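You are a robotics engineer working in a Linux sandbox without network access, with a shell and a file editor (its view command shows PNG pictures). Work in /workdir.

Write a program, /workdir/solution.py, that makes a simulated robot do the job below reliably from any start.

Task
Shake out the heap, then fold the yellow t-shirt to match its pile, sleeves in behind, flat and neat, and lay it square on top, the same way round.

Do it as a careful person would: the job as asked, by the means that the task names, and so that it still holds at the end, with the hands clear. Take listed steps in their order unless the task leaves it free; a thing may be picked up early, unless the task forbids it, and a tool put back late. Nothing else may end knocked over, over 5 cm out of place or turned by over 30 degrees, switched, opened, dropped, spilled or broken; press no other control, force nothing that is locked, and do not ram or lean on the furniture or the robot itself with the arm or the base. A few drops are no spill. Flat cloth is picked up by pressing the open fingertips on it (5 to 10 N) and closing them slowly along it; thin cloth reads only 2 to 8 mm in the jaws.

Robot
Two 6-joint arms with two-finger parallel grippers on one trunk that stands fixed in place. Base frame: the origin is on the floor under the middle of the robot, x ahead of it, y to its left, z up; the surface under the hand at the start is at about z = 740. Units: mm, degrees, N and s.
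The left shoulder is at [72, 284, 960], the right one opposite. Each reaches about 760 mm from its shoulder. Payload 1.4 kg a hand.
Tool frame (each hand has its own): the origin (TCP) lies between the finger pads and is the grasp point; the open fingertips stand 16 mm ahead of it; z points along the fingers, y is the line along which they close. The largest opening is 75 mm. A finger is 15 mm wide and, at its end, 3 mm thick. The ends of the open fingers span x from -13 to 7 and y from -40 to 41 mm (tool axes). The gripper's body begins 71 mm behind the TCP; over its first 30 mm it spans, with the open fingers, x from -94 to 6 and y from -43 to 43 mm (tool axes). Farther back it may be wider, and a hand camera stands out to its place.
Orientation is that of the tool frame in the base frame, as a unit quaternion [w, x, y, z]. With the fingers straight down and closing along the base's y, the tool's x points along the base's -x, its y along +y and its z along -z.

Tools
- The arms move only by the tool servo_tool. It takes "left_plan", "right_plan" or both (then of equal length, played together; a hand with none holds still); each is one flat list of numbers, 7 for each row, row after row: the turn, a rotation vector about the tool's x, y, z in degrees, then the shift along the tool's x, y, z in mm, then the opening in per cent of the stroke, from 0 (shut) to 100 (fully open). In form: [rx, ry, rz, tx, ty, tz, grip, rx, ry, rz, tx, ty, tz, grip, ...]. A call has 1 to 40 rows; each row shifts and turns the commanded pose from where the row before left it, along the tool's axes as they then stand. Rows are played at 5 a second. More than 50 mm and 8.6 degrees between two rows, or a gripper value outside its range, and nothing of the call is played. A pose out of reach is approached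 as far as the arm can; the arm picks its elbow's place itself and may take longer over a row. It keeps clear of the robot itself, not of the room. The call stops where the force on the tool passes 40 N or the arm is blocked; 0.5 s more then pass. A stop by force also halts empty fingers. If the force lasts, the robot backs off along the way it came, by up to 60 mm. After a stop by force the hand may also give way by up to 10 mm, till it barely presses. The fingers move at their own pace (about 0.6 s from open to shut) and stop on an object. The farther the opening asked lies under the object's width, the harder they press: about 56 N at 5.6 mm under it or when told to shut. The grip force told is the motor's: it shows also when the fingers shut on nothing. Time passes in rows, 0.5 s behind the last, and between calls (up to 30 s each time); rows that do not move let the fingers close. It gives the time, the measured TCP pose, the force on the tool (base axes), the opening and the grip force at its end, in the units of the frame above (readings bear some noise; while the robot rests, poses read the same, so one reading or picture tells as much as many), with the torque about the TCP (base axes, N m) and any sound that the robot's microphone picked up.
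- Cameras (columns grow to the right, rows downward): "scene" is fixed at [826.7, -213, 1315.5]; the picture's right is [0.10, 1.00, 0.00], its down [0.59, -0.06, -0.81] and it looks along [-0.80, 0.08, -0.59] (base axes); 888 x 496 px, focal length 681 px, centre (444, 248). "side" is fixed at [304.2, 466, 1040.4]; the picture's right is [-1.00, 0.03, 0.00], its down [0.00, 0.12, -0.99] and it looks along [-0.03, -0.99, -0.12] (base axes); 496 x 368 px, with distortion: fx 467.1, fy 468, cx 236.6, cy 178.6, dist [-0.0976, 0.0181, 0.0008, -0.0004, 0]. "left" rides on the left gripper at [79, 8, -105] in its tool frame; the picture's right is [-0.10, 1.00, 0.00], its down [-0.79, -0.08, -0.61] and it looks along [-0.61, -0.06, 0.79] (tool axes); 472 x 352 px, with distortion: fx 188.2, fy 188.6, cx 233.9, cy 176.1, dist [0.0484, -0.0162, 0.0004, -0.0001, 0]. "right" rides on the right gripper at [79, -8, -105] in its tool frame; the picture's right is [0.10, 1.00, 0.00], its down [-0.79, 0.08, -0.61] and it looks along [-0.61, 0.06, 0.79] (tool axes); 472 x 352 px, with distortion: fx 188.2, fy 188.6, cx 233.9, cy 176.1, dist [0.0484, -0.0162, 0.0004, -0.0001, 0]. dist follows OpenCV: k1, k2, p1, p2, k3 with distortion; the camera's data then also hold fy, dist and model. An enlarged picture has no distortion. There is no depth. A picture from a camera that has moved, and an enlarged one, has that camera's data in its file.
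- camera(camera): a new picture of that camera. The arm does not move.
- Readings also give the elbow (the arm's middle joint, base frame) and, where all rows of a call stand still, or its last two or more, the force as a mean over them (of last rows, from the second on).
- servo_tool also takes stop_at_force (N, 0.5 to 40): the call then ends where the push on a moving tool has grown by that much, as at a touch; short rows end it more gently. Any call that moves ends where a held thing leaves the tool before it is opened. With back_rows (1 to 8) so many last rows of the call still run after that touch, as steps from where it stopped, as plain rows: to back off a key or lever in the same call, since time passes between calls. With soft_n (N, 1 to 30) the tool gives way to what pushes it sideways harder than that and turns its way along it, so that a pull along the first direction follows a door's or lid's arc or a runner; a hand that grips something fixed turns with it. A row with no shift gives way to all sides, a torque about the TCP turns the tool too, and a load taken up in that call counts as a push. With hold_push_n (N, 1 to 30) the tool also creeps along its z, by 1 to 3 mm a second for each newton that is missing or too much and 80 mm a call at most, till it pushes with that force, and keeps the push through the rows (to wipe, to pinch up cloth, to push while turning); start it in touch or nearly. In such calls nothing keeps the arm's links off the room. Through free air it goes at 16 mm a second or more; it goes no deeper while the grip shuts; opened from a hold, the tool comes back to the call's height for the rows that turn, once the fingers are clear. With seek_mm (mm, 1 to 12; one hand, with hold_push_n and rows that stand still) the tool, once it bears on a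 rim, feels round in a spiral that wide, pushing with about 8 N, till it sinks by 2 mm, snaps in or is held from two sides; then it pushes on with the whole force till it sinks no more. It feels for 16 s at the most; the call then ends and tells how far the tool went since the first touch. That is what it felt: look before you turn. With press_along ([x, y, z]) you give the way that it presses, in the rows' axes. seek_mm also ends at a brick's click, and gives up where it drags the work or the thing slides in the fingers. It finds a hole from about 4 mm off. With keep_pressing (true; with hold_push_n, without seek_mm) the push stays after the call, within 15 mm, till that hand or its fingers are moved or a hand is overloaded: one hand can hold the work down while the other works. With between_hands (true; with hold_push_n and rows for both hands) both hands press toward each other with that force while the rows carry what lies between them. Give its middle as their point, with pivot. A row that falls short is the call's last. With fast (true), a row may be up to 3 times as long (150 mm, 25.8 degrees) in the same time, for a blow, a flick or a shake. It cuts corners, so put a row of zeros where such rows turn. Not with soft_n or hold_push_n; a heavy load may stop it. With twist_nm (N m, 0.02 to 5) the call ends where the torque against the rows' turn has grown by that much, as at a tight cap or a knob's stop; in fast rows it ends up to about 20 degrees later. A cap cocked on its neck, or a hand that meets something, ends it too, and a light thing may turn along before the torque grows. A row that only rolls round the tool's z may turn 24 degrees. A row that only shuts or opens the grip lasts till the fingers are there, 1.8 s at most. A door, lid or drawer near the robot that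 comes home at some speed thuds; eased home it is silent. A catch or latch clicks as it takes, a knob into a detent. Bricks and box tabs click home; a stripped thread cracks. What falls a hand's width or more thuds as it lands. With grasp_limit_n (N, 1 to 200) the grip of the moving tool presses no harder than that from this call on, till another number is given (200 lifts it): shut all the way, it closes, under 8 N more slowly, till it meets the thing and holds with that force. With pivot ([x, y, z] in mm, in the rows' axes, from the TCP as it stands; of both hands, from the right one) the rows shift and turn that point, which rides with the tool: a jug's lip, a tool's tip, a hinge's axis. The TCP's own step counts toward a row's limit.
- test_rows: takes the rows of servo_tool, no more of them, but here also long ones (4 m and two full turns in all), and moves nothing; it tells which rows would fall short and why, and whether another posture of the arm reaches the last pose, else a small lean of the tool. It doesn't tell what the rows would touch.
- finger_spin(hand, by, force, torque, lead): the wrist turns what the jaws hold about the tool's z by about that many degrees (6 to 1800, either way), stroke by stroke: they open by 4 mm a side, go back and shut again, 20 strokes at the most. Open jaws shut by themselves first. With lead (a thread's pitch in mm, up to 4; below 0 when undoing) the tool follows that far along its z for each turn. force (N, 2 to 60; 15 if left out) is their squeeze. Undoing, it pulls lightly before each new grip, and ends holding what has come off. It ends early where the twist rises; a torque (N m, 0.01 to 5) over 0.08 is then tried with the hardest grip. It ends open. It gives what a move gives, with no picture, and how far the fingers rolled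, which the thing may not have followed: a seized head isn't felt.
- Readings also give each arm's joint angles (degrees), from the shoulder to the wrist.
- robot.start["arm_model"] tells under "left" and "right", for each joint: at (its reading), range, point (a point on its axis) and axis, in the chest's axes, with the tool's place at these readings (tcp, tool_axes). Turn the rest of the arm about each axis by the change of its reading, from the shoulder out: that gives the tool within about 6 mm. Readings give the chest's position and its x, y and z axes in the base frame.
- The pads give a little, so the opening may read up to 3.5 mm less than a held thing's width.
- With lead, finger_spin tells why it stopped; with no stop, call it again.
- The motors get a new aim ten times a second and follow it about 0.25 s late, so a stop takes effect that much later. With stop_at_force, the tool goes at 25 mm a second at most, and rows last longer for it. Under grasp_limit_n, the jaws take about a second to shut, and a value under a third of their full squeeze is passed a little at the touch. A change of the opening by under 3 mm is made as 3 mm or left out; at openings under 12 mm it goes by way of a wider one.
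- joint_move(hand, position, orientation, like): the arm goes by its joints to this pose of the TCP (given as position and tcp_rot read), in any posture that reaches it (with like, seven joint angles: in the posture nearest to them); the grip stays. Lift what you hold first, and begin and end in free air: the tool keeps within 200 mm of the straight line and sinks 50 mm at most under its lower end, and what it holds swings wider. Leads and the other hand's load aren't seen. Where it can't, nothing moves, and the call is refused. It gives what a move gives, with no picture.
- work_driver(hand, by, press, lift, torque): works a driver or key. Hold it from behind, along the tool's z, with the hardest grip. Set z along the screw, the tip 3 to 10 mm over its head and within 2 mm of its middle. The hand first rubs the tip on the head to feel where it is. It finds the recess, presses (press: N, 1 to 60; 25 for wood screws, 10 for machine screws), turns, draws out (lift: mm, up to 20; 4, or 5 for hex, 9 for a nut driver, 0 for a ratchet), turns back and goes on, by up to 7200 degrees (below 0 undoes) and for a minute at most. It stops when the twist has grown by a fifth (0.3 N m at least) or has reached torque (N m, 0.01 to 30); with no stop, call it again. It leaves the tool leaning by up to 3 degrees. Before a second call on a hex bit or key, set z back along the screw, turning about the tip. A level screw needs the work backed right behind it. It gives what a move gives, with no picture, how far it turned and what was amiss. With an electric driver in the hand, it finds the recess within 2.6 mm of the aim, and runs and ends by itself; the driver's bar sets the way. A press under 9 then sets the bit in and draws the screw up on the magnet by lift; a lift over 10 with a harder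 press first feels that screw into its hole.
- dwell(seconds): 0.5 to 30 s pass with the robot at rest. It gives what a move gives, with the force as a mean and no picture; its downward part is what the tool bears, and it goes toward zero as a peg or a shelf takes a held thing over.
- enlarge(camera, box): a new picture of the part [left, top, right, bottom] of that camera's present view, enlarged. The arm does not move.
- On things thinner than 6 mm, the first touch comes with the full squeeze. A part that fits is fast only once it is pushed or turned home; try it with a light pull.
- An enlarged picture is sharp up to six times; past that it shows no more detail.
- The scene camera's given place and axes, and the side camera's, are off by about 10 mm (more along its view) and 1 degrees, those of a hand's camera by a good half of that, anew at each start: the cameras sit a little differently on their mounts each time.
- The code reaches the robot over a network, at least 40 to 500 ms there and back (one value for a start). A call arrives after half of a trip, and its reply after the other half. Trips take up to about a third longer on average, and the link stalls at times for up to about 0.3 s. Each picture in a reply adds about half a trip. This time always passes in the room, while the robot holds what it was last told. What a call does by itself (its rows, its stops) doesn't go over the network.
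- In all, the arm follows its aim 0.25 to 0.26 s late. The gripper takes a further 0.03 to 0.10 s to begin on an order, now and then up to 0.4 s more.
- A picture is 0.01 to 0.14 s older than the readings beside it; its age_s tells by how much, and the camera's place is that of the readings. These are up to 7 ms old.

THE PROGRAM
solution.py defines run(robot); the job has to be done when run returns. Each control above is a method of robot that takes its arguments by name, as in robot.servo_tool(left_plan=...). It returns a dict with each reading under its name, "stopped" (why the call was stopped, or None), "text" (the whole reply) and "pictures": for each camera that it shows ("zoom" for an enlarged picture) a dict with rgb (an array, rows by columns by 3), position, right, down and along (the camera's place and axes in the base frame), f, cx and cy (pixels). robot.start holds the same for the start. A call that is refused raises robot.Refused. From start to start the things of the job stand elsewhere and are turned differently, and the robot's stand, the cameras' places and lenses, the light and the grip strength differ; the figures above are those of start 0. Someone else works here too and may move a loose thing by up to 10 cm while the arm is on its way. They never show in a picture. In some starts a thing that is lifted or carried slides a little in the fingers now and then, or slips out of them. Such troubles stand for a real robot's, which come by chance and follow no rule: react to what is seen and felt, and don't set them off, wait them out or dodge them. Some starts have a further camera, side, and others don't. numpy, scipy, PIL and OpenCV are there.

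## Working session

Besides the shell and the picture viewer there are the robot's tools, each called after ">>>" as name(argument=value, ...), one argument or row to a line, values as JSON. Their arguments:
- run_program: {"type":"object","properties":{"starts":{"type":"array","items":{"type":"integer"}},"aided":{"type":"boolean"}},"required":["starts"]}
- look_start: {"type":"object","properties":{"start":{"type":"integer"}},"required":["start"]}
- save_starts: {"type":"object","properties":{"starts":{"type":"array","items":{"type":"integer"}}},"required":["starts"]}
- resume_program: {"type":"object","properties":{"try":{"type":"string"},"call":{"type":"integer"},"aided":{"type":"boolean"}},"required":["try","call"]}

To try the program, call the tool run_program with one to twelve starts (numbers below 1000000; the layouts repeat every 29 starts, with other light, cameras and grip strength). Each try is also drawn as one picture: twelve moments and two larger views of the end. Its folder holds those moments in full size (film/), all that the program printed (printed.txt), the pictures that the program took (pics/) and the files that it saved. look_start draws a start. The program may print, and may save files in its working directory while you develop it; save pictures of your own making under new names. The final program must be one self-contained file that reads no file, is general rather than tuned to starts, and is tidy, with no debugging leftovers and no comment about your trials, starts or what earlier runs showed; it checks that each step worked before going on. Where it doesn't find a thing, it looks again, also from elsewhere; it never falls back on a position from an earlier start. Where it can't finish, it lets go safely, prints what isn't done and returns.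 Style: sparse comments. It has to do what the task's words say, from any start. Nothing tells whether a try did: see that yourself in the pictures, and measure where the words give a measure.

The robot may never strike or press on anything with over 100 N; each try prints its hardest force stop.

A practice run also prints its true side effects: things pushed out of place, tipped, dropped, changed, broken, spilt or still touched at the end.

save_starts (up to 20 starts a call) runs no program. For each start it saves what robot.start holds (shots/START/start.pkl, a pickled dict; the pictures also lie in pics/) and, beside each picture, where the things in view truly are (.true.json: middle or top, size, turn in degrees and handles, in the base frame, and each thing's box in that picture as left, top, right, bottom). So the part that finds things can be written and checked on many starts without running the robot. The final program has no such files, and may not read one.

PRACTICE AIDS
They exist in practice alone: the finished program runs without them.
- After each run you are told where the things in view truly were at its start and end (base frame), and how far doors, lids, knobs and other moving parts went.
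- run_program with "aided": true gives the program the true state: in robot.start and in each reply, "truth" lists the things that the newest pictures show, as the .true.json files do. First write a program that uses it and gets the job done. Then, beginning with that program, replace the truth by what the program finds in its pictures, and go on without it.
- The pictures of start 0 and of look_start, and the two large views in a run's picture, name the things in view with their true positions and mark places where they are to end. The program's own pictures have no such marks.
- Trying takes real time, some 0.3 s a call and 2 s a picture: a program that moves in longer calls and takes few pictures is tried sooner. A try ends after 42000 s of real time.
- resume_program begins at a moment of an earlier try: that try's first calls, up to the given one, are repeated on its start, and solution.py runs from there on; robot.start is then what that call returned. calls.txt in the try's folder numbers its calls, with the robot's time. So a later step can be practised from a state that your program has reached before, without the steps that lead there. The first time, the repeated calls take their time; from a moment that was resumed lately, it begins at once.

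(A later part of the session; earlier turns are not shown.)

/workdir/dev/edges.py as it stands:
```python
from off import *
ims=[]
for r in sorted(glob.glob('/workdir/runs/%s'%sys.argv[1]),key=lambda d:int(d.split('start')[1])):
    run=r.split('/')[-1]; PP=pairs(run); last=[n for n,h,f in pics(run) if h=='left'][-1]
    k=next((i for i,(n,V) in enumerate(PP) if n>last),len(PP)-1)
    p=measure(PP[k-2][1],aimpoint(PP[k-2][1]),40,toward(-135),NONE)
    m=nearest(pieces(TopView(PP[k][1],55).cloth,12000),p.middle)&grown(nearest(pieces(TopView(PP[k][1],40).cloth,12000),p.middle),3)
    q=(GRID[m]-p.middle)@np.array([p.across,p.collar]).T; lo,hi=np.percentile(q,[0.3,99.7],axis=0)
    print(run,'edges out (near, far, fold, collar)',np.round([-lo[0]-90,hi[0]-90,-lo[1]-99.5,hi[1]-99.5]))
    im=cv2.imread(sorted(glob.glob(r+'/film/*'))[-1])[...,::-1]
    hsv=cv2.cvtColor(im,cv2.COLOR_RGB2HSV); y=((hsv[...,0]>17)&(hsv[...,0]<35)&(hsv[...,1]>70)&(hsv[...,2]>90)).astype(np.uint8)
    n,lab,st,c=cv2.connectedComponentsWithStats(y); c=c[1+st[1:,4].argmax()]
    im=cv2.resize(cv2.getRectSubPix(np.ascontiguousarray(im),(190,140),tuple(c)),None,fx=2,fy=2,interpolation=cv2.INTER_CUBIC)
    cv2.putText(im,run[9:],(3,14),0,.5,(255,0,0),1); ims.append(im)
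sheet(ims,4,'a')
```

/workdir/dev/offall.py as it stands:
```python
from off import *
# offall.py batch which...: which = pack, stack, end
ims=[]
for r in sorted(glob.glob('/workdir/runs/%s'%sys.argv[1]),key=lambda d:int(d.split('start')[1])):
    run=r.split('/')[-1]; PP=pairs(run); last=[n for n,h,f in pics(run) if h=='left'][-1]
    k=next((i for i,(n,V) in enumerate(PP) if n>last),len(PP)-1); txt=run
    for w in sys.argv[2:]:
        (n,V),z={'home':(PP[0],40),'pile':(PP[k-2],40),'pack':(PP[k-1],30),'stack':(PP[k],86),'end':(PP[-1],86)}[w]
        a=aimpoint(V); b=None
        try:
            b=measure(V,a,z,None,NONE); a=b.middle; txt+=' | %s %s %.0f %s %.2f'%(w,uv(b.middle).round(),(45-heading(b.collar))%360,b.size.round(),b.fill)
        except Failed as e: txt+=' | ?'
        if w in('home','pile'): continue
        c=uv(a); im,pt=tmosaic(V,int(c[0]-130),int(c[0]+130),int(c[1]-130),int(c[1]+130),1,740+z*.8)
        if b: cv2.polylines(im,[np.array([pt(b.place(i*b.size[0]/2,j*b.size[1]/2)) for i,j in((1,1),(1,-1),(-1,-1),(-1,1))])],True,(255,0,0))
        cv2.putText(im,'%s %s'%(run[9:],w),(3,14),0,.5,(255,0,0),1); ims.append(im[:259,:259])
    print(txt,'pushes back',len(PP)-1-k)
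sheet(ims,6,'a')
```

>>> run_program(
  starts=[120,122,123,124,125,127,128,129,132,136,138,140],
)

```text
start 120: the program ran to its end; ended at 417 s after 264 calls; force stops 0; side effects: none; picture: runs/090_start120/film.png
truly, at the start (base frame, mm): yellow t-shirt middle [398.0, -245.0, 773.0], its own corners (two of the hem, then the upper outer ends) [[473.0, -299.0, 750.0], [434.0, -225.0, 741.0], [389.0, -142.0, 745.0], [367.0, -335.0, 741.0]], the middle of its top edge [311.0, -214.0, 745.0], 21% lying open; steel pot middle [198.0, -467.0, 768.0], turned 135.0 degrees; door middle [475.0, 546.0, 999.0], turned to 0.0 degrees (shut 0.0, open 100.0); brass sieve middle [136.0, -508.0, 764.0], turned 135.0 degrees; wooden caddy middle [251.0, -675.0, 756.0], turned -135.0 degrees; door lever middle [679.0, 342.0, 1021.0], turned to -0.0 degrees (shut 0.0, open 40.0)
truly, at the end (base frame, mm): yellow t-shirt middle [751.0, -60.0, 793.0], its own corners (two of the hem, then the upper outer ends) [[827.0, -36.0, 790.0], [800.0, -108.0, 789.0], [794.0, -82.0, 799.0], [736.0, -60.0, 786.0]], the middle of its top edge [836.0, -92.0, 790.0], 30% lying open; door middle [475.0, 546.0, 999.0], turned to 0.0 degrees (shut 0.0, open 100.0); folded yellow t-shirt middle [751.0, -63.0, 770.0], turned -101.0 degrees; folded yellow t-shirt middle [747.0, -68.0, 750.0], turned -99.0 degrees; door lever middle [679.0, 342.0, 1021.0], turned to -0.0 degrees (shut 0.0, open 40.0)
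truly, parts that move: door turns from 0 (shut) to 100 (open) degrees: 0 at the start, 0 to 0 on the way, 0 at the end; door lever turns from 0 (shut) to 40 (open) degrees: -0 at the start, -0 to -0 on the way, -0 at the end

start 122: the program ran to its end; ended at 526 s after 329 calls; force stops 0; side effects: none; picture: runs/090_start122/film.png
truly, at the start (base frame, mm): yellow t-shirt middle [436.0, -279.0, 773.0], its own corners (two of the hem, then the upper outer ends) [[361.0, -224.0, 750.0], [400.0, -298.0, 741.0], [445.0, -381.0, 745.0], [468.0, -188.0, 741.0]], the middle of its top edge [524.0, -309.0, 745.0], 21% lying open; steel pot middle [233.0, -502.0, 768.0], turned 135.0 degrees; brass sieve middle [171.0, -543.0, 764.0], turned 135.0 degrees; splash ring middle [133.0, -602.0, 747.0], turned 135.0 degrees; wooden caddy middle [286.0, -711.0, 756.0], turned -135.0 degrees
truly, at the end (base frame, mm): yellow t-shirt middle [762.0, -143.0, 792.0], its own corners (two of the hem, then the upper outer ends) [[834.0, -190.0, 789.0], [783.0, -207.0, 789.0], [775.0, -126.0, 790.0], [761.0, -193.0, 790.0]], the middle of its top edge [810.0, -220.0, 787.0], 29% lying open; door middle [511.0, 511.0, 999.0], turned to 0.0 degrees (shut 0.0, open 100.0); folded yellow t-shirt middle [765.0, -157.0, 770.0], turned -147.0 degrees; folded yellow t-shirt middle [762.0, -151.0, 750.0], turned -147.0 degrees; door lever middle [715.0, 306.0, 1021.0], turned to -0.0 degrees (shut 0.0, open 40.0)
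truly, parts that move: door turns from 0 (shut) to 100 (open) degrees: 0 at the start, 0 to 0 on the way, 0 at the end; door lever turns from 0 (shut) to 40 (open) degrees: -0 at the start, -0 to -0 on the way, -0 at the end

start 123: the program ran to its end; ended at 863 s after 656 calls; force stops 0; side effects: none; picture: runs/090_start123/film.png
truly, at the start (base frame, mm): yellow t-shirt middle [401.0, -243.0, 773.0], its own corners (two of the hem, then the upper outer ends) [[326.0, -189.0, 750.0], [365.0, -263.0, 741.0], [410.0, -346.0, 745.0], [432.0, -153.0, 741.0]], the middle of its top edge [488.0, -274.0, 745.0], 21% lying open; steel pot middle [198.0, -467.0, 768.0], turned 135.0 degrees; brass sieve middle [136.0, -508.0, 764.0], turned 135.0 degrees; wooden caddy middle [251.0, -675.0, 756.0], turned -135.0 degrees
truly, at the end (base frame, mm): yellow t-shirt middle [771.0, -91.0, 794.0], its own corners (two of the hem, then the upper outer ends) [[816.0, -130.0, 792.0], [778.0, -168.0, 790.0], [758.0, -106.0, 802.0], [764.0, -129.0, 802.0]], the middle of its top edge [785.0, -189.0, 788.0], 30% lying open; door middle [475.0, 546.0, 999.0], turned to 0.0 degrees (shut 0.0, open 100.0); folded yellow t-shirt middle [773.0, -107.0, 770.0], turned -161.0 degrees; folded yellow t-shirt middle [772.0, -97.0, 750.0], turned -163.0 degrees; door lever middle [679.0, 342.0, 1021.0], turned to -0.0 degrees (shut 0.0, open 40.0)
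truly, parts that move: door turns from 0 (shut) to 100 (open) degrees: 0 at the start, 0 to 0 on the way, 0 at the end; door lever turns from 0 (shut) to 40 (open) degrees: -0 at the start, -0 to -0 on the way, -0 at the end

start 124: the program ran to its end; ended at 459 s after 294 calls; force stops 0; side effects: none; picture: runs/090_start124/film.png
truly, at the start (base frame, mm): yellow t-shirt middle [434.0, -209.0, 773.0], its own corners (two of the hem, then the upper outer ends) [[509.0, -264.0, 750.0], [469.0, -190.0, 741.0], [424.0, -107.0, 745.0], [402.0, -300.0, 741.0]], the middle of its top edge [346.0, -178.0, 745.0], 21% lying open; steel pot middle [233.0, -431.0, 768.0], turned 135.0 degrees; brass sieve middle [171.0, -472.0, 764.0], turned 135.0 degrees; splash ring middle [133.0, -532.0, 747.0], turned 135.0 degrees; washer lid middle [54.0, -554.0, 750.0], turned 135.0 degrees; wooden caddy middle [286.0, -640.0, 756.0], turned -135.0 degrees
truly, at the end (base frame, mm): yellow t-shirt middle [720.0, 2.0, 793.0], its own corners (two of the hem, then the upper outer ends) [[803.0, 7.0, 789.0], [770.0, -59.0, 789.0], [748.0, -44.0, 789.0], [725.0, -12.0, 785.0]], the middle of its top edge [806.0, -34.0, 788.0], 29% lying open; folded yellow t-shirt middle [729.0, -10.0, 770.0], turned -121.0 degrees; door middle [511.0, 581.0, 999.0], turned to 0.0 degrees (shut 0.0, open 100.0); folded yellow t-shirt middle [733.0, -9.0, 750.0], turned -121.0 degrees; door lever middle [715.0, 377.0, 1021.0], turned to -0.0 degrees (shut 0.0, open 40.0)
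truly, parts that move: door turns from 0 (shut) to 100 (open) degrees: 0 at the start, 0 to 0 on the way, 0 at the end; door lever turns from 0 (shut) to 40 (open) degrees: -0 at the start, -0 to -0 on the way, -0 at the end

start 125: the program ran to its end; ended at 536 s after 329 calls; force stops 0; side effects: none; picture: runs/090_start125/film.png
truly, at the start (base frame, mm): yellow t-shirt middle [401.0, -243.0, 773.0], its own corners (two of the hem, then the upper outer ends) [[326.0, -189.0, 750.0], [365.0, -263.0, 741.0], [410.0, -346.0, 745.0], [432.0, -153.0, 741.0]], the middle of its top edge [488.0, -274.0, 745.0], 21% lying open; steel pot middle [198.0, -467.0, 768.0], turned 135.0 degrees; brass sieve middle [136.0, -508.0, 764.0], turned 135.0 degrees; splash ring middle [98.0, -567.0, 747.0], turned 135.0 degrees; wooden caddy middle [251.0, -675.0, 756.0], turned -135.0 degrees; washer lid middle [19.0, -589.0, 750.0], turned 135.0 degrees
truly, at the end (base frame, mm): yellow t-shirt middle [793.0, -87.0, 793.0], its own corners (two of the hem, then the upper outer ends) [[830.0, -136.0, 791.0], [799.0, -166.0, 793.0], [831.0, -77.0, 790.0], [780.0, -118.0, 785.0]], the middle of its top edge [797.0, -173.0, 796.0], 31% lying open; door middle [475.0, 546.0, 999.0], turned to 0.0 degrees (shut 0.0, open 100.0); folded yellow t-shirt middle [787.0, -102.0, 770.0], turned -171.0 degrees; folded yellow t-shirt middle [785.0, -96.0, 750.0], turned -170.0 degrees; door lever middle [679.0, 342.0, 1021.0], turned to -0.0 degrees (shut 0.0, open 40.0)
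truly, parts that move: door turns from 0 (shut) to 100 (open) degrees: 0 at the start, 0 to 0 on the way, 0 at the end; door lever turns from 0 (shut) to 40 (open) degrees: -0 at the start, -0 to -0 on the way, -0 at the end

start 127: the program ran to its end; ended at 521 s after 331 calls; force stops 0; side effects: none; picture: runs/090_start127/film.png
truly, at the start (base frame, mm): yellow t-shirt middle [401.0, -243.0, 773.0], its own corners (two of the hem, then the upper outer ends) [[326.0, -189.0, 750.0], [365.0, -263.0, 741.0], [410.0, -346.0, 745.0], [432.0, -153.0, 741.0]], the middle of its top edge [488.0, -274.0, 745.0], 21% lying open; steel pot middle [198.0, -467.0, 768.0], turned 135.0 degrees; brass sieve middle [136.0, -508.0, 764.0], turned 135.0 degrees; splash ring middle [98.0, -567.0, 747.0], turned 135.0 degrees; wooden caddy middle [251.0, -675.0, 756.0], turned -135.0 degrees; washer lid middle [19.0, -589.0, 750.0], turned 135.0 degrees
truly, at the end (base frame, mm): yellow t-shirt middle [771.0, -39.0, 793.0], its own corners (two of the hem, then the upper outer ends) [[830.0, -79.0, 789.0], [760.0, -105.0, 790.0], [776.0, -77.0, 785.0], [781.0, -14.0, 785.0]], the middle of its top edge [819.0, -122.0, 786.0], 30% lying open; door middle [475.0, 546.0, 999.0], turned to 0.0 degrees (shut 0.0, open 100.0); folded yellow t-shirt middle [779.0, -37.0, 770.0], turned -148.0 degrees; folded yellow t-shirt middle [776.0, -31.0, 750.0], turned -148.0 degrees; door lever middle [679.0, 342.0, 1021.0], turned to -0.0 degrees (shut 0.0, open 40.0)
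truly, parts that move: door turns from 0 (shut) to 100 (open) degrees: 0 at the start, 0 to 0 on the way, 0 at the end; door lever turns from 0 (shut) to 40 (open) degrees: -0 at the start, -0 to -0 on the way, -0 at the end

start 128: the program ran to its end; ended at 375 s after 286 calls; force stops 0; side effects: none; picture: runs/090_start128/film.png
truly, at the start (base frame, mm): yellow t-shirt middle [398.0, -245.0, 773.0], its own corners (two of the hem, then the upper outer ends) [[473.0, -299.0, 750.0], [434.0, -225.0, 741.0], [389.0, -142.0, 745.0], [367.0, -335.0, 741.0]], the middle of its top edge [311.0, -214.0, 745.0], 21% lying open; steel pot middle [198.0, -467.0, 768.0], turned 135.0 degrees; wooden caddy middle [251.0, -675.0, 756.0], turned -135.0 degrees
truly, at the end (base frame, mm): yellow t-shirt middle [676.0, -21.0, 794.0], its own corners (two of the hem, then the upper outer ends) [[743.0, -57.0, 789.0], [707.0, -93.0, 793.0], [713.0, 0.0, 805.0], [659.0, -12.0, 785.0]], the middle of its top edge [735.0, -81.0, 786.0], 29% lying open; door middle [475.0, 546.0, 999.0], turned to 0.0 degrees (shut 0.0, open 100.0); folded yellow t-shirt middle [688.0, -34.0, 770.0], turned -133.0 degrees; folded yellow t-shirt middle [686.0, -29.0, 750.0], turned -134.0 degrees; door lever middle [679.0, 342.0, 1021.0], turned to -0.0 degrees (shut 0.0, open 40.0)
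truly, parts that move: door turns from 0 (shut) to 100 (open) degrees: 0 at the start, 0 to 0 on the way, 0 at the end; door lever turns from 0 (shut) to 40 (open) degrees: -0 at the start, -0 to -0 on the way, -0 at the end

start 129: the program ran to its end; ended at 396 s after 289 calls; force stops 0; side effects: none; picture: runs/090_start129/film.png
truly, at the start (base frame, mm): yellow t-shirt middle [398.0, -245.0, 773.0], its own corners (two of the hem, then the upper outer ends) [[473.0, -299.0, 750.0], [434.0, -225.0, 741.0], [389.0, -142.0, 745.0], [367.0, -335.0, 741.0]], the middle of its top edge [311.0, -214.0, 745.0], 21% lying open; steel pot middle [198.0, -467.0, 768.0], turned 135.0 degrees; door middle [475.0, 546.0, 999.0], turned to 0.0 degrees (shut 0.0, open 100.0); brass sieve middle [136.0, -508.0, 764.0], turned 135.0 degrees; door lever middle [679.0, 342.0, 1021.0], turned to -0.0 degrees (shut 0.0, open 40.0); splash ring middle [98.0, -567.0, 747.0], turned 135.0 degrees; wooden caddy middle [251.0, -675.0, 756.0], turned -135.0 degrees
truly, at the end (base frame, mm): yellow t-shirt middle [756.0, -124.0, 795.0], its own corners (two of the hem, then the upper outer ends) [[819.0, -146.0, 786.0], [814.0, -176.0, 795.0], [781.0, -142.0, 802.0], [728.0, -134.0, 785.0]], the middle of its top edge [816.0, -191.0, 797.0], 29% lying open; door middle [475.0, 546.0, 999.0], turned to 0.0 degrees (shut 0.0, open 100.0); folded yellow t-shirt middle [764.0, -125.0, 770.0], turned -128.0 degrees; folded yellow t-shirt middle [763.0, -116.0, 750.0], turned -129.0 degrees; door lever middle [679.0, 342.0, 1021.0], turned to -0.0 degrees (shut 0.0, open 40.0)
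truly, parts that move: door turns from 0 (shut) to 100 (open) degrees: 0 at the start, 0 to 0 on the way, 0 at the end; door lever turns from 0 (shut) to 40 (open) degrees: -0 at the start, -0 to -0 on the way, -0 at the end

start 132: the program ran to its end; ended at 511 s after 339 calls; force stops 0; side effects: none; picture: runs/090_start132/film.png
truly, at the start (base frame, mm): yellow t-shirt middle [436.0, -279.0, 773.0], its own corners (two of the hem, then the upper outer ends) [[361.0, -224.0, 750.0], [400.0, -298.0, 741.0], [445.0, -381.0, 745.0], [468.0, -188.0, 741.0]], the middle of its top edge [524.0, -309.0, 745.0], 21% lying open; steel pot middle [233.0, -502.0, 768.0], turned 135.0 degrees; brass sieve middle [171.0, -543.0, 764.0], turned 135.0 degrees
truly, at the end (base frame, mm): yellow t-shirt middle [790.0, -172.0, 795.0], its own corners (two of the hem, then the upper outer ends) [[865.0, -184.0, 789.0], [823.0, -210.0, 786.0], [780.0, -203.0, 792.0], [792.0, -205.0, 788.0]], the middle of its top edge [865.0, -226.0, 785.0], 27% lying open; door middle [511.0, 511.0, 999.0], turned to 0.0 degrees (shut 0.0, open 100.0); folded yellow t-shirt middle [774.0, -167.0, 770.0], turned -132.0 degrees; folded yellow t-shirt middle [786.0, -180.0, 750.0], turned -121.0 degrees; door lever middle [715.0, 306.0, 1021.0], turned to -0.0 degrees (shut 0.0, open 40.0)
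truly, parts that move: door turns from 0 (shut) to 100 (open) degrees: 0 at the start, 0 to 0 on the way, 0 at the end; door lever turns from 0 (shut) to 40 (open) degrees: -0 at the start, -0 to -0 on the way, -0 at the end

start 136: the program ran to its end; ended at 502 s after 323 calls; force stops 0; side effects: none; picture: runs/090_start136/film.png
truly, at the start (base frame, mm): yellow t-shirt middle [398.0, -245.0, 773.0], its own corners (two of the hem, then the upper outer ends) [[473.0, -299.0, 750.0], [434.0, -225.0, 741.0], [389.0, -142.0, 745.0], [367.0, -335.0, 741.0]], the middle of its top edge [311.0, -214.0, 745.0], 21% lying open; steel pot middle [198.0, -467.0, 768.0], turned 135.0 degrees; brass sieve middle [136.0, -508.0, 764.0], turned 135.0 degrees; splash ring middle [98.0, -567.0, 747.0], turned 135.0 degrees; washer lid middle [19.0, -589.0, 750.0], turned 135.0 degrees; wooden caddy middle [251.0, -675.0, 756.0], turned -135.0 degrees
truly, at the end (base frame, mm): yellow t-shirt middle [664.0, -43.0, 792.0], its own corners (two of the hem, then the upper outer ends) [[756.0, -40.0, 789.0], [685.0, -99.0, 795.0], [698.0, -46.0, 792.0], [683.0, -68.0, 786.0]], the middle of its top edge [717.0, -119.0, 796.0], 30% lying open; door middle [475.0, 546.0, 999.0], turned to 0.0 degrees (shut 0.0, open 100.0); folded yellow t-shirt middle [682.0, -43.0, 770.0], turned -124.0 degrees; folded yellow t-shirt middle [676.0, -42.0, 750.0], turned -127.0 degrees; door lever middle [679.0, 342.0, 1021.0], turned to -0.0 degrees (shut 0.0, open 40.0)
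truly, parts that move: door turns from 0 (shut) to 100 (open) degrees: 0 at the start, 0 to 0 on the way, 0 at the end; door lever turns from 0 (shut) to 40 (open) degrees: -0 at the start, -0 to -0 on the way, -0 at the end

start 138: the program ran to its end; ended at 533 s after 346 calls; force stops 0; side effects: none; picture: runs/090_start138/film.png
truly, at the start (base frame, mm): yellow t-shirt middle [401.0, -243.0, 773.0], its own corners (two of the hem, then the upper outer ends) [[326.0, -189.0, 750.0], [365.0, -263.0, 741.0], [410.0, -346.0, 745.0], [432.0, -153.0, 741.0]], the middle of its top edge [488.0, -274.0, 745.0], 21% lying open; steel pot middle [198.0, -467.0, 768.0], turned 135.0 degrees; brass sieve middle [136.0, -508.0, 764.0], turned 135.0 degrees; splash ring middle [98.0, -567.0, 747.0], turned 135.0 degrees; wooden caddy middle [251.0, -675.0, 756.0], turned -135.0 degrees; washer lid middle [19.0, -589.0, 750.0], turned 135.0 degrees
truly, at the end (base frame, mm): yellow t-shirt middle [698.0, -67.0, 794.0], its own corners (two of the hem, then the upper outer ends) [[782.0, -66.0, 791.0], [739.0, -123.0, 791.0], [722.0, -80.0, 798.0], [687.0, -78.0, 785.0]], the middle of its top edge [779.0, -97.0, 786.0], 30% lying open; door middle [475.0, 546.0, 999.0], turned to 0.0 degrees (shut 0.0, open 100.0); folded yellow t-shirt middle [717.0, -65.0, 770.0], turned -110.0 degrees; folded yellow t-shirt middle [712.0, -59.0, 750.0], turned -110.0 degrees; door lever middle [679.0, 342.0, 1021.0], turned to -0.0 degrees (shut 0.0, open 40.0)
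truly, parts that move: door turns from 0 (shut) to 100 (open) degrees: 0 at the start, 0 to 0 on the way, 0 at the end; door lever turns from 0 (shut) to 40 (open) degrees: -0 at the start, -0 to -0 on the way, -0 at the end

start 140: the program ran to its end; ended at 421 s after 286 calls; force stops 0; side effects: none; picture: runs/090_start140/film.png
truly, at the start (base frame, mm): yellow t-shirt middle [398.0, -245.0, 773.0], its own corners (two of the hem, then the upper outer ends) [[473.0, -299.0, 750.0], [434.0, -225.0, 741.0], [389.0, -142.0, 745.0], [367.0, -335.0, 741.0]], the middle of its top edge [311.0, -214.0, 745.0], 21% lying open; steel pot middle [198.0, -467.0, 768.0], turned 135.0 degrees; brass sieve middle [136.0, -508.0, 764.0], turned 135.0 degrees; splash ring middle [98.0, -567.0, 747.0], turned 135.0 degrees; wooden caddy middle [251.0, -675.0, 756.0], turned -135.0 degrees; washer lid middle [19.0, -589.0, 750.0], turned 135.0 degrees
truly, at the end (base frame, mm): yellow t-shirt middle [675.0, -61.0, 795.0], its own corners (two of the hem, then the upper outer ends) [[744.0, -118.0, 791.0], [695.0, -140.0, 794.0], [707.0, -92.0, 791.0], [642.0, -25.0, 791.0]], the middle of its top edge [719.0, -130.0, 789.0], 27% lying open; folded yellow t-shirt middle [676.0, -74.0, 770.0], turned -146.0 degrees; door middle [475.0, 546.0, 999.0], turned to 0.0 degrees (shut 0.0, open 100.0); folded yellow t-shirt middle [676.0, -70.0, 750.0], turned -145.0 degrees; door lever middle [679.0, 342.0, 1021.0], turned to -0.0 degrees (shut 0.0, open 40.0)
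truly, parts that move: door turns from 0 (shut) to 100 (open) degrees: 0 at the start, 0 to 0 on the way, 0 at the end; door lever turns from 0 (shut) to 40 (open) degrees: -0 at the start, -0 to -0 on the way, -0 at the end
```

```bash
cd /workdir/dev && for r in ../runs/090_*; do echo "$r: $(cat $r/printed.txt) JM $(grep joint_move $r/calls.txt | cut -d' ' -f1 | tr '\n' ' ')"; done; cat > t090.py <<'EOF'
import numpy as np
np.set_printoptions(precision=0,suppress=True)
D={120:((751,-60),(836,-92),(751,-63),-101,(747,-68)),122:((762,-143),(810,-220),(765,-157),-147,(762,-151)),123:((771,-91),(785,-189),(773,-107),-161,(772,-97)),124:((720,2),(806,-34),(729,-10),-121,(733,-9)),
125:((793,-87),(797,-173),(787,-102),-171,(785,-96)),127:((771,-39),(819,-122),(779,-37),-148,(776,-31)),128:((676,-21),(735,-81),(688,-34),-133,(686,-29)),129:((756,-124),(816,-191),(764,-125),-128,(763,-116)),
132:((790,-172),(865,-226),(774,-167),-132,(786,-180)),136:((664,-43),(717,-119),(682,-43),-124,(676,-42)),138:((698,-67),(779,-97),(717,-65),-110,(712,-59)),140:((675,-61),(719,-130),(676,-74),-146,(676,-70))}
for k,(m,n,p,y,lo) in D.items():
    t=np.radians(y+90); c=np.array([np.cos(t),np.sin(t)]); M=np.array([[-c[1],c[0]],c]); L=lambda q:M@(np.array(q)-p)
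    print(k,'mid',L(m),'neck',L(n),'lower shirt',L(lo))
EOF
python3 t090.py; timeout 280 python3 edges.py '090_*'; timeout 280 python3 offall.py '090_*' home pack stack end
```

```text
../runs/090_start120:  JM 
../runs/090_start122:  JM 
../runs/090_start123:  JM 158 
../runs/090_start124:  JM 
../runs/090_start125:  JM 
../runs/090_start127:  JM 
../runs/090_start128:  JM 
../runs/090_start129:  JM 
../runs/090_start132:  JM 
../runs/090_start136:  JM 
../runs/090_start138:  JM 215 317 
../runs/090_start140:  JM 
120 mid [ 3. -1.] neck [-12.  89.] lower shirt [-6. -3.]
122 mid [  5. -13.] neck [ 3. 77.] lower shirt [ 1. -7.]
123 mid [  3. -16.] neck [-15.  81.] lower shirt [  2. -10.]
124 mid [  6. -14.] neck [19. 78.] lower shirt [3. 3.]
125 mid [  8. -14.] neck [-1. 72.] lower shirt [-1. -6.]
127 mid [-8. -3.] neck [-11.  93.] lower shirt [ 1. -7.]
128 mid [  1. -18.] neck [-2. 66.] lower shirt [ 2. -5.]
129 mid [-4. -7.] neck [-20.  82.] lower shirt [ 6. -6.]
132 mid [ 7. 15.] neck [ 17. 107.] lower shirt [-2. 18.]
136 mid [-10. -15.] neck [-43.  72.] lower shirt [-3. -6.]
138 mid [ -8. -17.] neck [-9. 69.] lower shirt [ 4. -7.]
140 mid [  6. -11.] neck [ 4. 70.] lower shirt [ 2. -3.]
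090_start120 edges out (near, far, fold, collar) [ 3. 14. -9.  5.]
090_start122 edges out (near, far, fold, collar) [ 9. 19.  2.  1.]
090_start123 edges out (near, far, fold, collar) [ 4. 11.  3.  1.]
090_start124 edges out (near, far, fold, collar) [-1. 21.  2.  1.]
090_start125 edges out (near, far, fold, collar) [-3. 15.  1. 10.]
090_start127 edges out (near, far, fold, collar) [23.  6. -6.  4.]
090_start128 edges out (near, far, fold, collar) [6. 6. 5. 0.]
090_start129 edges out (near, far, fold, collar) [ 3.  6. -7. 14.]
090_start132 edges out (near, far, fold, collar) [  1.   9. -12.  12.]
090_start136 edges out (near, far, fold, collar) [ 6. 16.  0. -2.]
090_start138 edges out (near, far, fold, collar) [17.  5.  9. -3.]
090_start140 edges out (near, far, fold, collar) [-1.  5.  2.  7.]
090_start120 | home [471. 583.] 56 [163. 194.] 0.95 | pack [ 67. 480.] 177 [186. 184.] 0.94 | stack [316. 467.] 154 [178. 180.] 0.96 | end [478. 566.] 57 [180. 182.] 0.93 pushes back 2
090_start122 | home [424. 653.] 104 [167. 197.] 0.94 | pack [ 60. 502.] 175 [189. 183.] 0.94 | stack [290. 485.] 173 [189. 181.] 0.94 | end [451. 635.] 101 [202. 184.] 0.92 pushes back 2
090_start123 | home [483. 630.] 117 [164. 190.] 0.95 | pack [ 62. 484.] 180 [185. 180.] 0.94 | stack [309. 489.] 171 [181. 182.] 0.95 | end [478. 616.] 119 [175. 178.] 0.94 pushes back 2
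090_start124 | home [505. 523.] 77 [162. 192.] 0.94 | pack [ 40. 476.] 185 [193. 181.] 0.94 | stack [289. 504.] 177 [186. 184.] 0.95 | end [506. 508.] 72 [188. 170.] 0.92 pushes back 3
090_start125 | home [482. 645.] 121 [162. 188.] 0.95 | pack [ 58. 487.] 191 [182. 194.] 0.91 | stack [292. 539.] 181 [183. 187.] 0.93 | ? pushes back 3
090_start127 | home [514. 557.] 97 [174. 201.] 0.94 | pack [ 29. 483.] 197 [205. 182.] 0.94 | stack [252. 533.] 197 [199. 172.] 0.95 | end [526. 576.] 106 [193. 183.] 0.93 pushes back 3
090_start128 | home [452. 487.] 90 [161. 192.] 0.95 | pack [ 62. 449.] 174 [185. 181.] 0.94 | stack [306. 440.] 171 [181. 184.] 0.94 | end [459. 477.] 90 [180. 177.] 0.93 pushes back 2
090_start129 | home [446. 620.] 98 [164. 194.] 0.94 | pack [ 60. 465.] 178 [180. 192.] 0.93 | stack [294. 460.] 165 [173. 188.] 0.93 | end [449. 613.] 86 [171. 192.] 0.92 pushes back 4
090_start132 | home [404. 683.] 68 [162. 193.] 0.95 | pack [ 38. 527.] 194 [174. 185.] 0.94 | stack [272. 589.] 175 [172. 180.] 0.93 | end [414. 667.] 81 [185. 201.] 0.89 pushes back 2
090_start136 | home [443. 502.] 84 [162. 193.] 0.94 | pack [ 64. 467.] 180 [194. 182.] 0.92 | stack [310. 474.] 167 [184. 176.] 0.96 | end [441. 496.] 90 [184. 173.] 0.93 pushes back 7
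090_start138 | home [459. 516.] 55 [166. 195.] 0.95 | pack [ 67. 447.] 174 [189. 182.] 0.92 | stack [313. 429.] 155 [187. 189.] 0.93 | end [452. 513.] 65 [183. 176.] 0.93 pushes back 4
090_start140 | home [436. 548.] 99 [164. 194.] 0.94 | pack [ 69. 484.] 180 [165. 191.] 0.95 | stack [310. 502.] 180 [173. 182.] 0.96 | end [433. 537.] 104 [182. 185.] 0.93 pushes back 2
```

View /workdir/v/a.jpg

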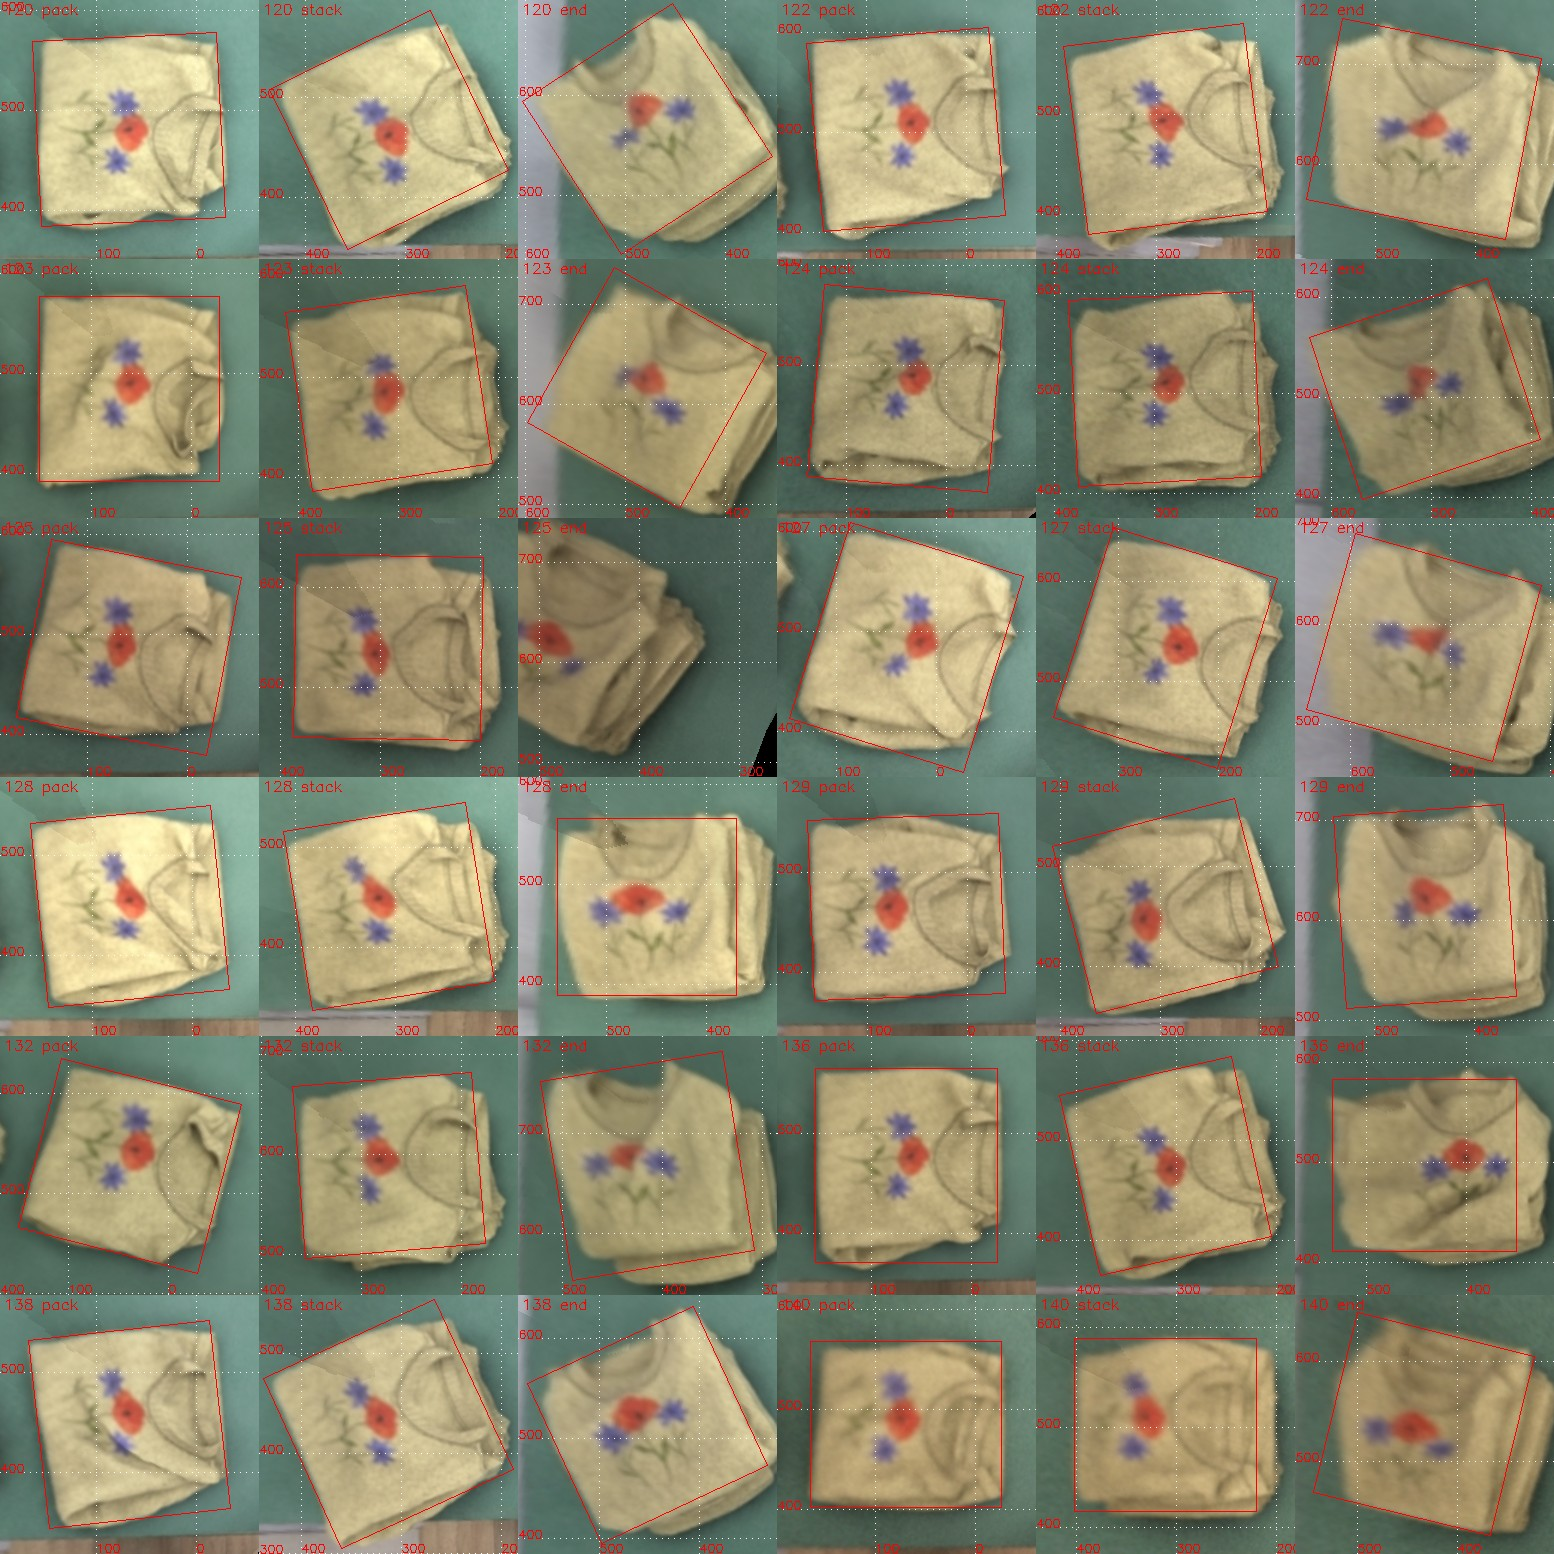

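```bash
cd /workdir/dev && python3 off.py 090_start136 9 86 && cp ../v/a.jpg /tmp/1.jpg && python3 off.py 090_start132 4 86 && cp ../v/a.jpg /tmp/2.jpg && python3 off.py 089_start112 9 86 && python3 -c "
import cv2,numpy as np
cv2.imwrite('/workdir/v/a.jpg',np.vstack([cv2.imread(f) for f in ('/tmp/1.jpg','/tmp/2.jpg','/workdir/v/a.jpg')]))"; for r in 090_start136 089_start112 090_start132; do tail -66 ../runs/$r/calls.txt | awk '{if($4=="camera") printf "C%s ", $1; else printf "%.1f ", $2-t; t=$2} END{print ""}'; done
```

```text
54 [443.4 502.1] theta 84 [161.9 193.2] 0.94
291 [ 49.5 456.2] theta 180 [165.2 155.6] 0.92
305 [310.1 474.1] theta 167 [184.2 176.1] 0.96
314 [328.7 457.1] theta 162 [182.4 176.7] 0.96
322 [469.2 531.2] theta 106 [196.8 174.9] 0.94
332 [462.2 532.1] theta 108 [186.7 164.6] 0.95
336 [461.  532.1] theta 109 [185.3 167.9] 0.94
346 [392.9 475.4] theta 109 [191.  167.9] 0.93
354 [394.1 502.2] theta 97 [187.3 168.3] 0.94
363 [441.2 496.4] theta 90 [183.8 172.5] 0.93
53 [403.8 683.1] theta 68 [161.5 192.9] 0.95
346 [ 25.5 512.8] theta 194 [148.5 156.8] 0.94
360 [272.3 588.8] theta 175 [172.2 180.2] 0.93
368 [397.4 634.6] theta 90 [181.  204.4] 0.87
377 [414.3 667.1] theta 81 [184.7 201.2] 0.89
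56 [472.9 614.7] theta 54 [166.5 196.3] 0.95
372 [ 49.5 485.8] theta 180 [159.8 158.4] 0.89
386 [309.3 505.1] theta 171 [179.8 180.3] 0.96
395 the print on the pile is not to be seen
403 the print on the pile is not to be seen
413 the print on the pile is not to be seen
417 the print on the pile is not to be seen
426 [403.4 528.1] theta 89 [193.3 173.5] 0.95
435 [435.  529.6] theta 102 [196.1 181.7] 0.94
443 [457.8 591.3] theta 57 [192.5 170.8] 0.94
C258 C259 1.9 1.6 1.5 7.1 1.7 1.8 2.2 C267 1.6 C269 3.3 1.4 3.9 1.6 2.8 C275 1.5 C277 3.1 1.3 10.8 1.6 2.6 C283 1.5 C285 3.4 1.5 2.0 1.1 1.9 1.8 C292 1.5 C294 1.6 C296 1.5 C298 3.1 1.5 2.0 1.0 2.2 1.7 C305 1.5 C307 3.0 1.4 4.0 1.6 2.7 C313 1.5 C315 3.1 1.4 4.0 1.6 2.6 C321 1.5 C323 
C332 C333 2.1 1.6 1.6 7.3 1.9 2.0 2.3 C341 1.6 C343 3.6 1.5 12.4 1.6 2.7 C349 1.7 C351 3.3 1.4 4.0 1.6 2.7 C357 1.8 C359 3.2 1.7 2.3 1.1 2.3 2.0 C366 1.6 C368 1.8 C370 1.6 C372 3.0 1.6 2.5 1.0 2.1 1.8 C379 1.6 C381 3.2 1.4 3.4 1.7 2.6 C387 1.6 C389 3.2 1.5 7.7 1.7 2.6 C395 1.6 C397 
383.3 C275 1.4 C277 3.0 1.3 13.3 1.5 2.8 C283 1.4 C285 3.0 1.3 7.6 1.5 2.7 C291 1.4 C293 2.6 C295 1.4 C297 2.9 1.7 4.3 0.9 1.9 1.7 C304 1.4 C306 2.0 C308 1.3 C310 3.8 C312 C313 2.0 1.6 1.4 7.3 1.7 1.9 2.1 C321 1.4 C323 3.6 1.3 12.4 1.4 2.5 C329 1.4 C331 2.9 1.3 4.5 1.6 2.5 C337 1.4 C339 
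```

View /workdir/v/a.jpg

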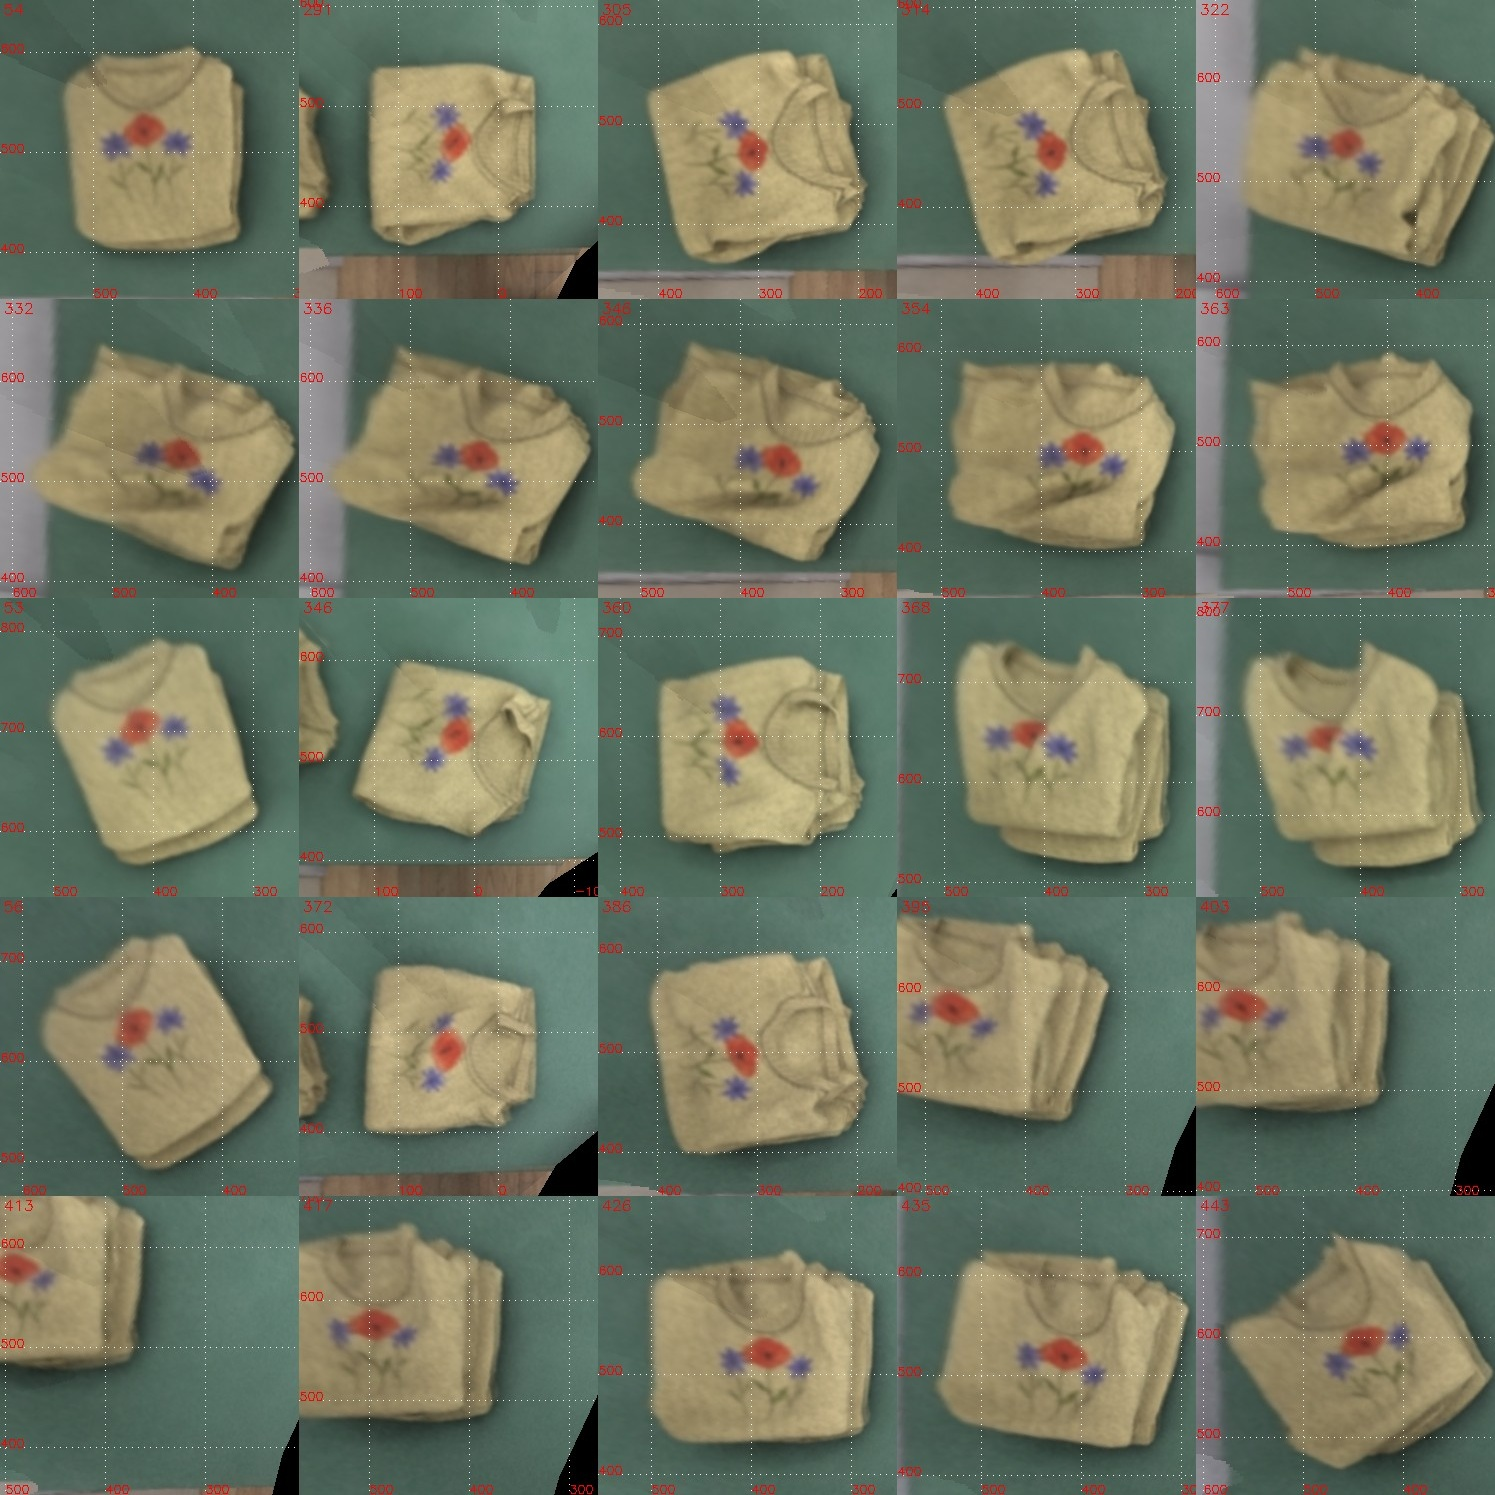

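```bash
cd /workdir/dev && python3 off.py 090_start132 12 40
```

```text
53 [403.8 683.1] theta 68 [161.5 192.9] 0.95
53 [403.8 683.1] theta 68 [161.5 192.9] 0.95
296 [ 35.4 525.3] theta 194 [170.1 180.4] 0.94
300 [401.8 682.2] theta 67 [162.1 192.2] 0.94
310 [317.2 515.5] theta 68 [163.5 192.1] 0.95
319 [477.6 597.6] theta 149 [164. 178.] 0.97
328 [555.5 586.4] theta 177 [161.1 202.1] 0.94
332 [ 35.8 524.4] theta 194 [170.1 180.5] 0.94
341 [286.4 586.6] theta 176 [165.3 208.1] 0.94
346 [ 35.9 524.8] theta 194 [169.7 180.9] 0.94
360 [291.3 602.9] theta 176 [199.  208.3] 0.93
368 [424.3 652.7] theta 90 [223.4 236.2] 0.86
377 [444.1 686.3] theta 261 [228.1 239.7] 0.86
```

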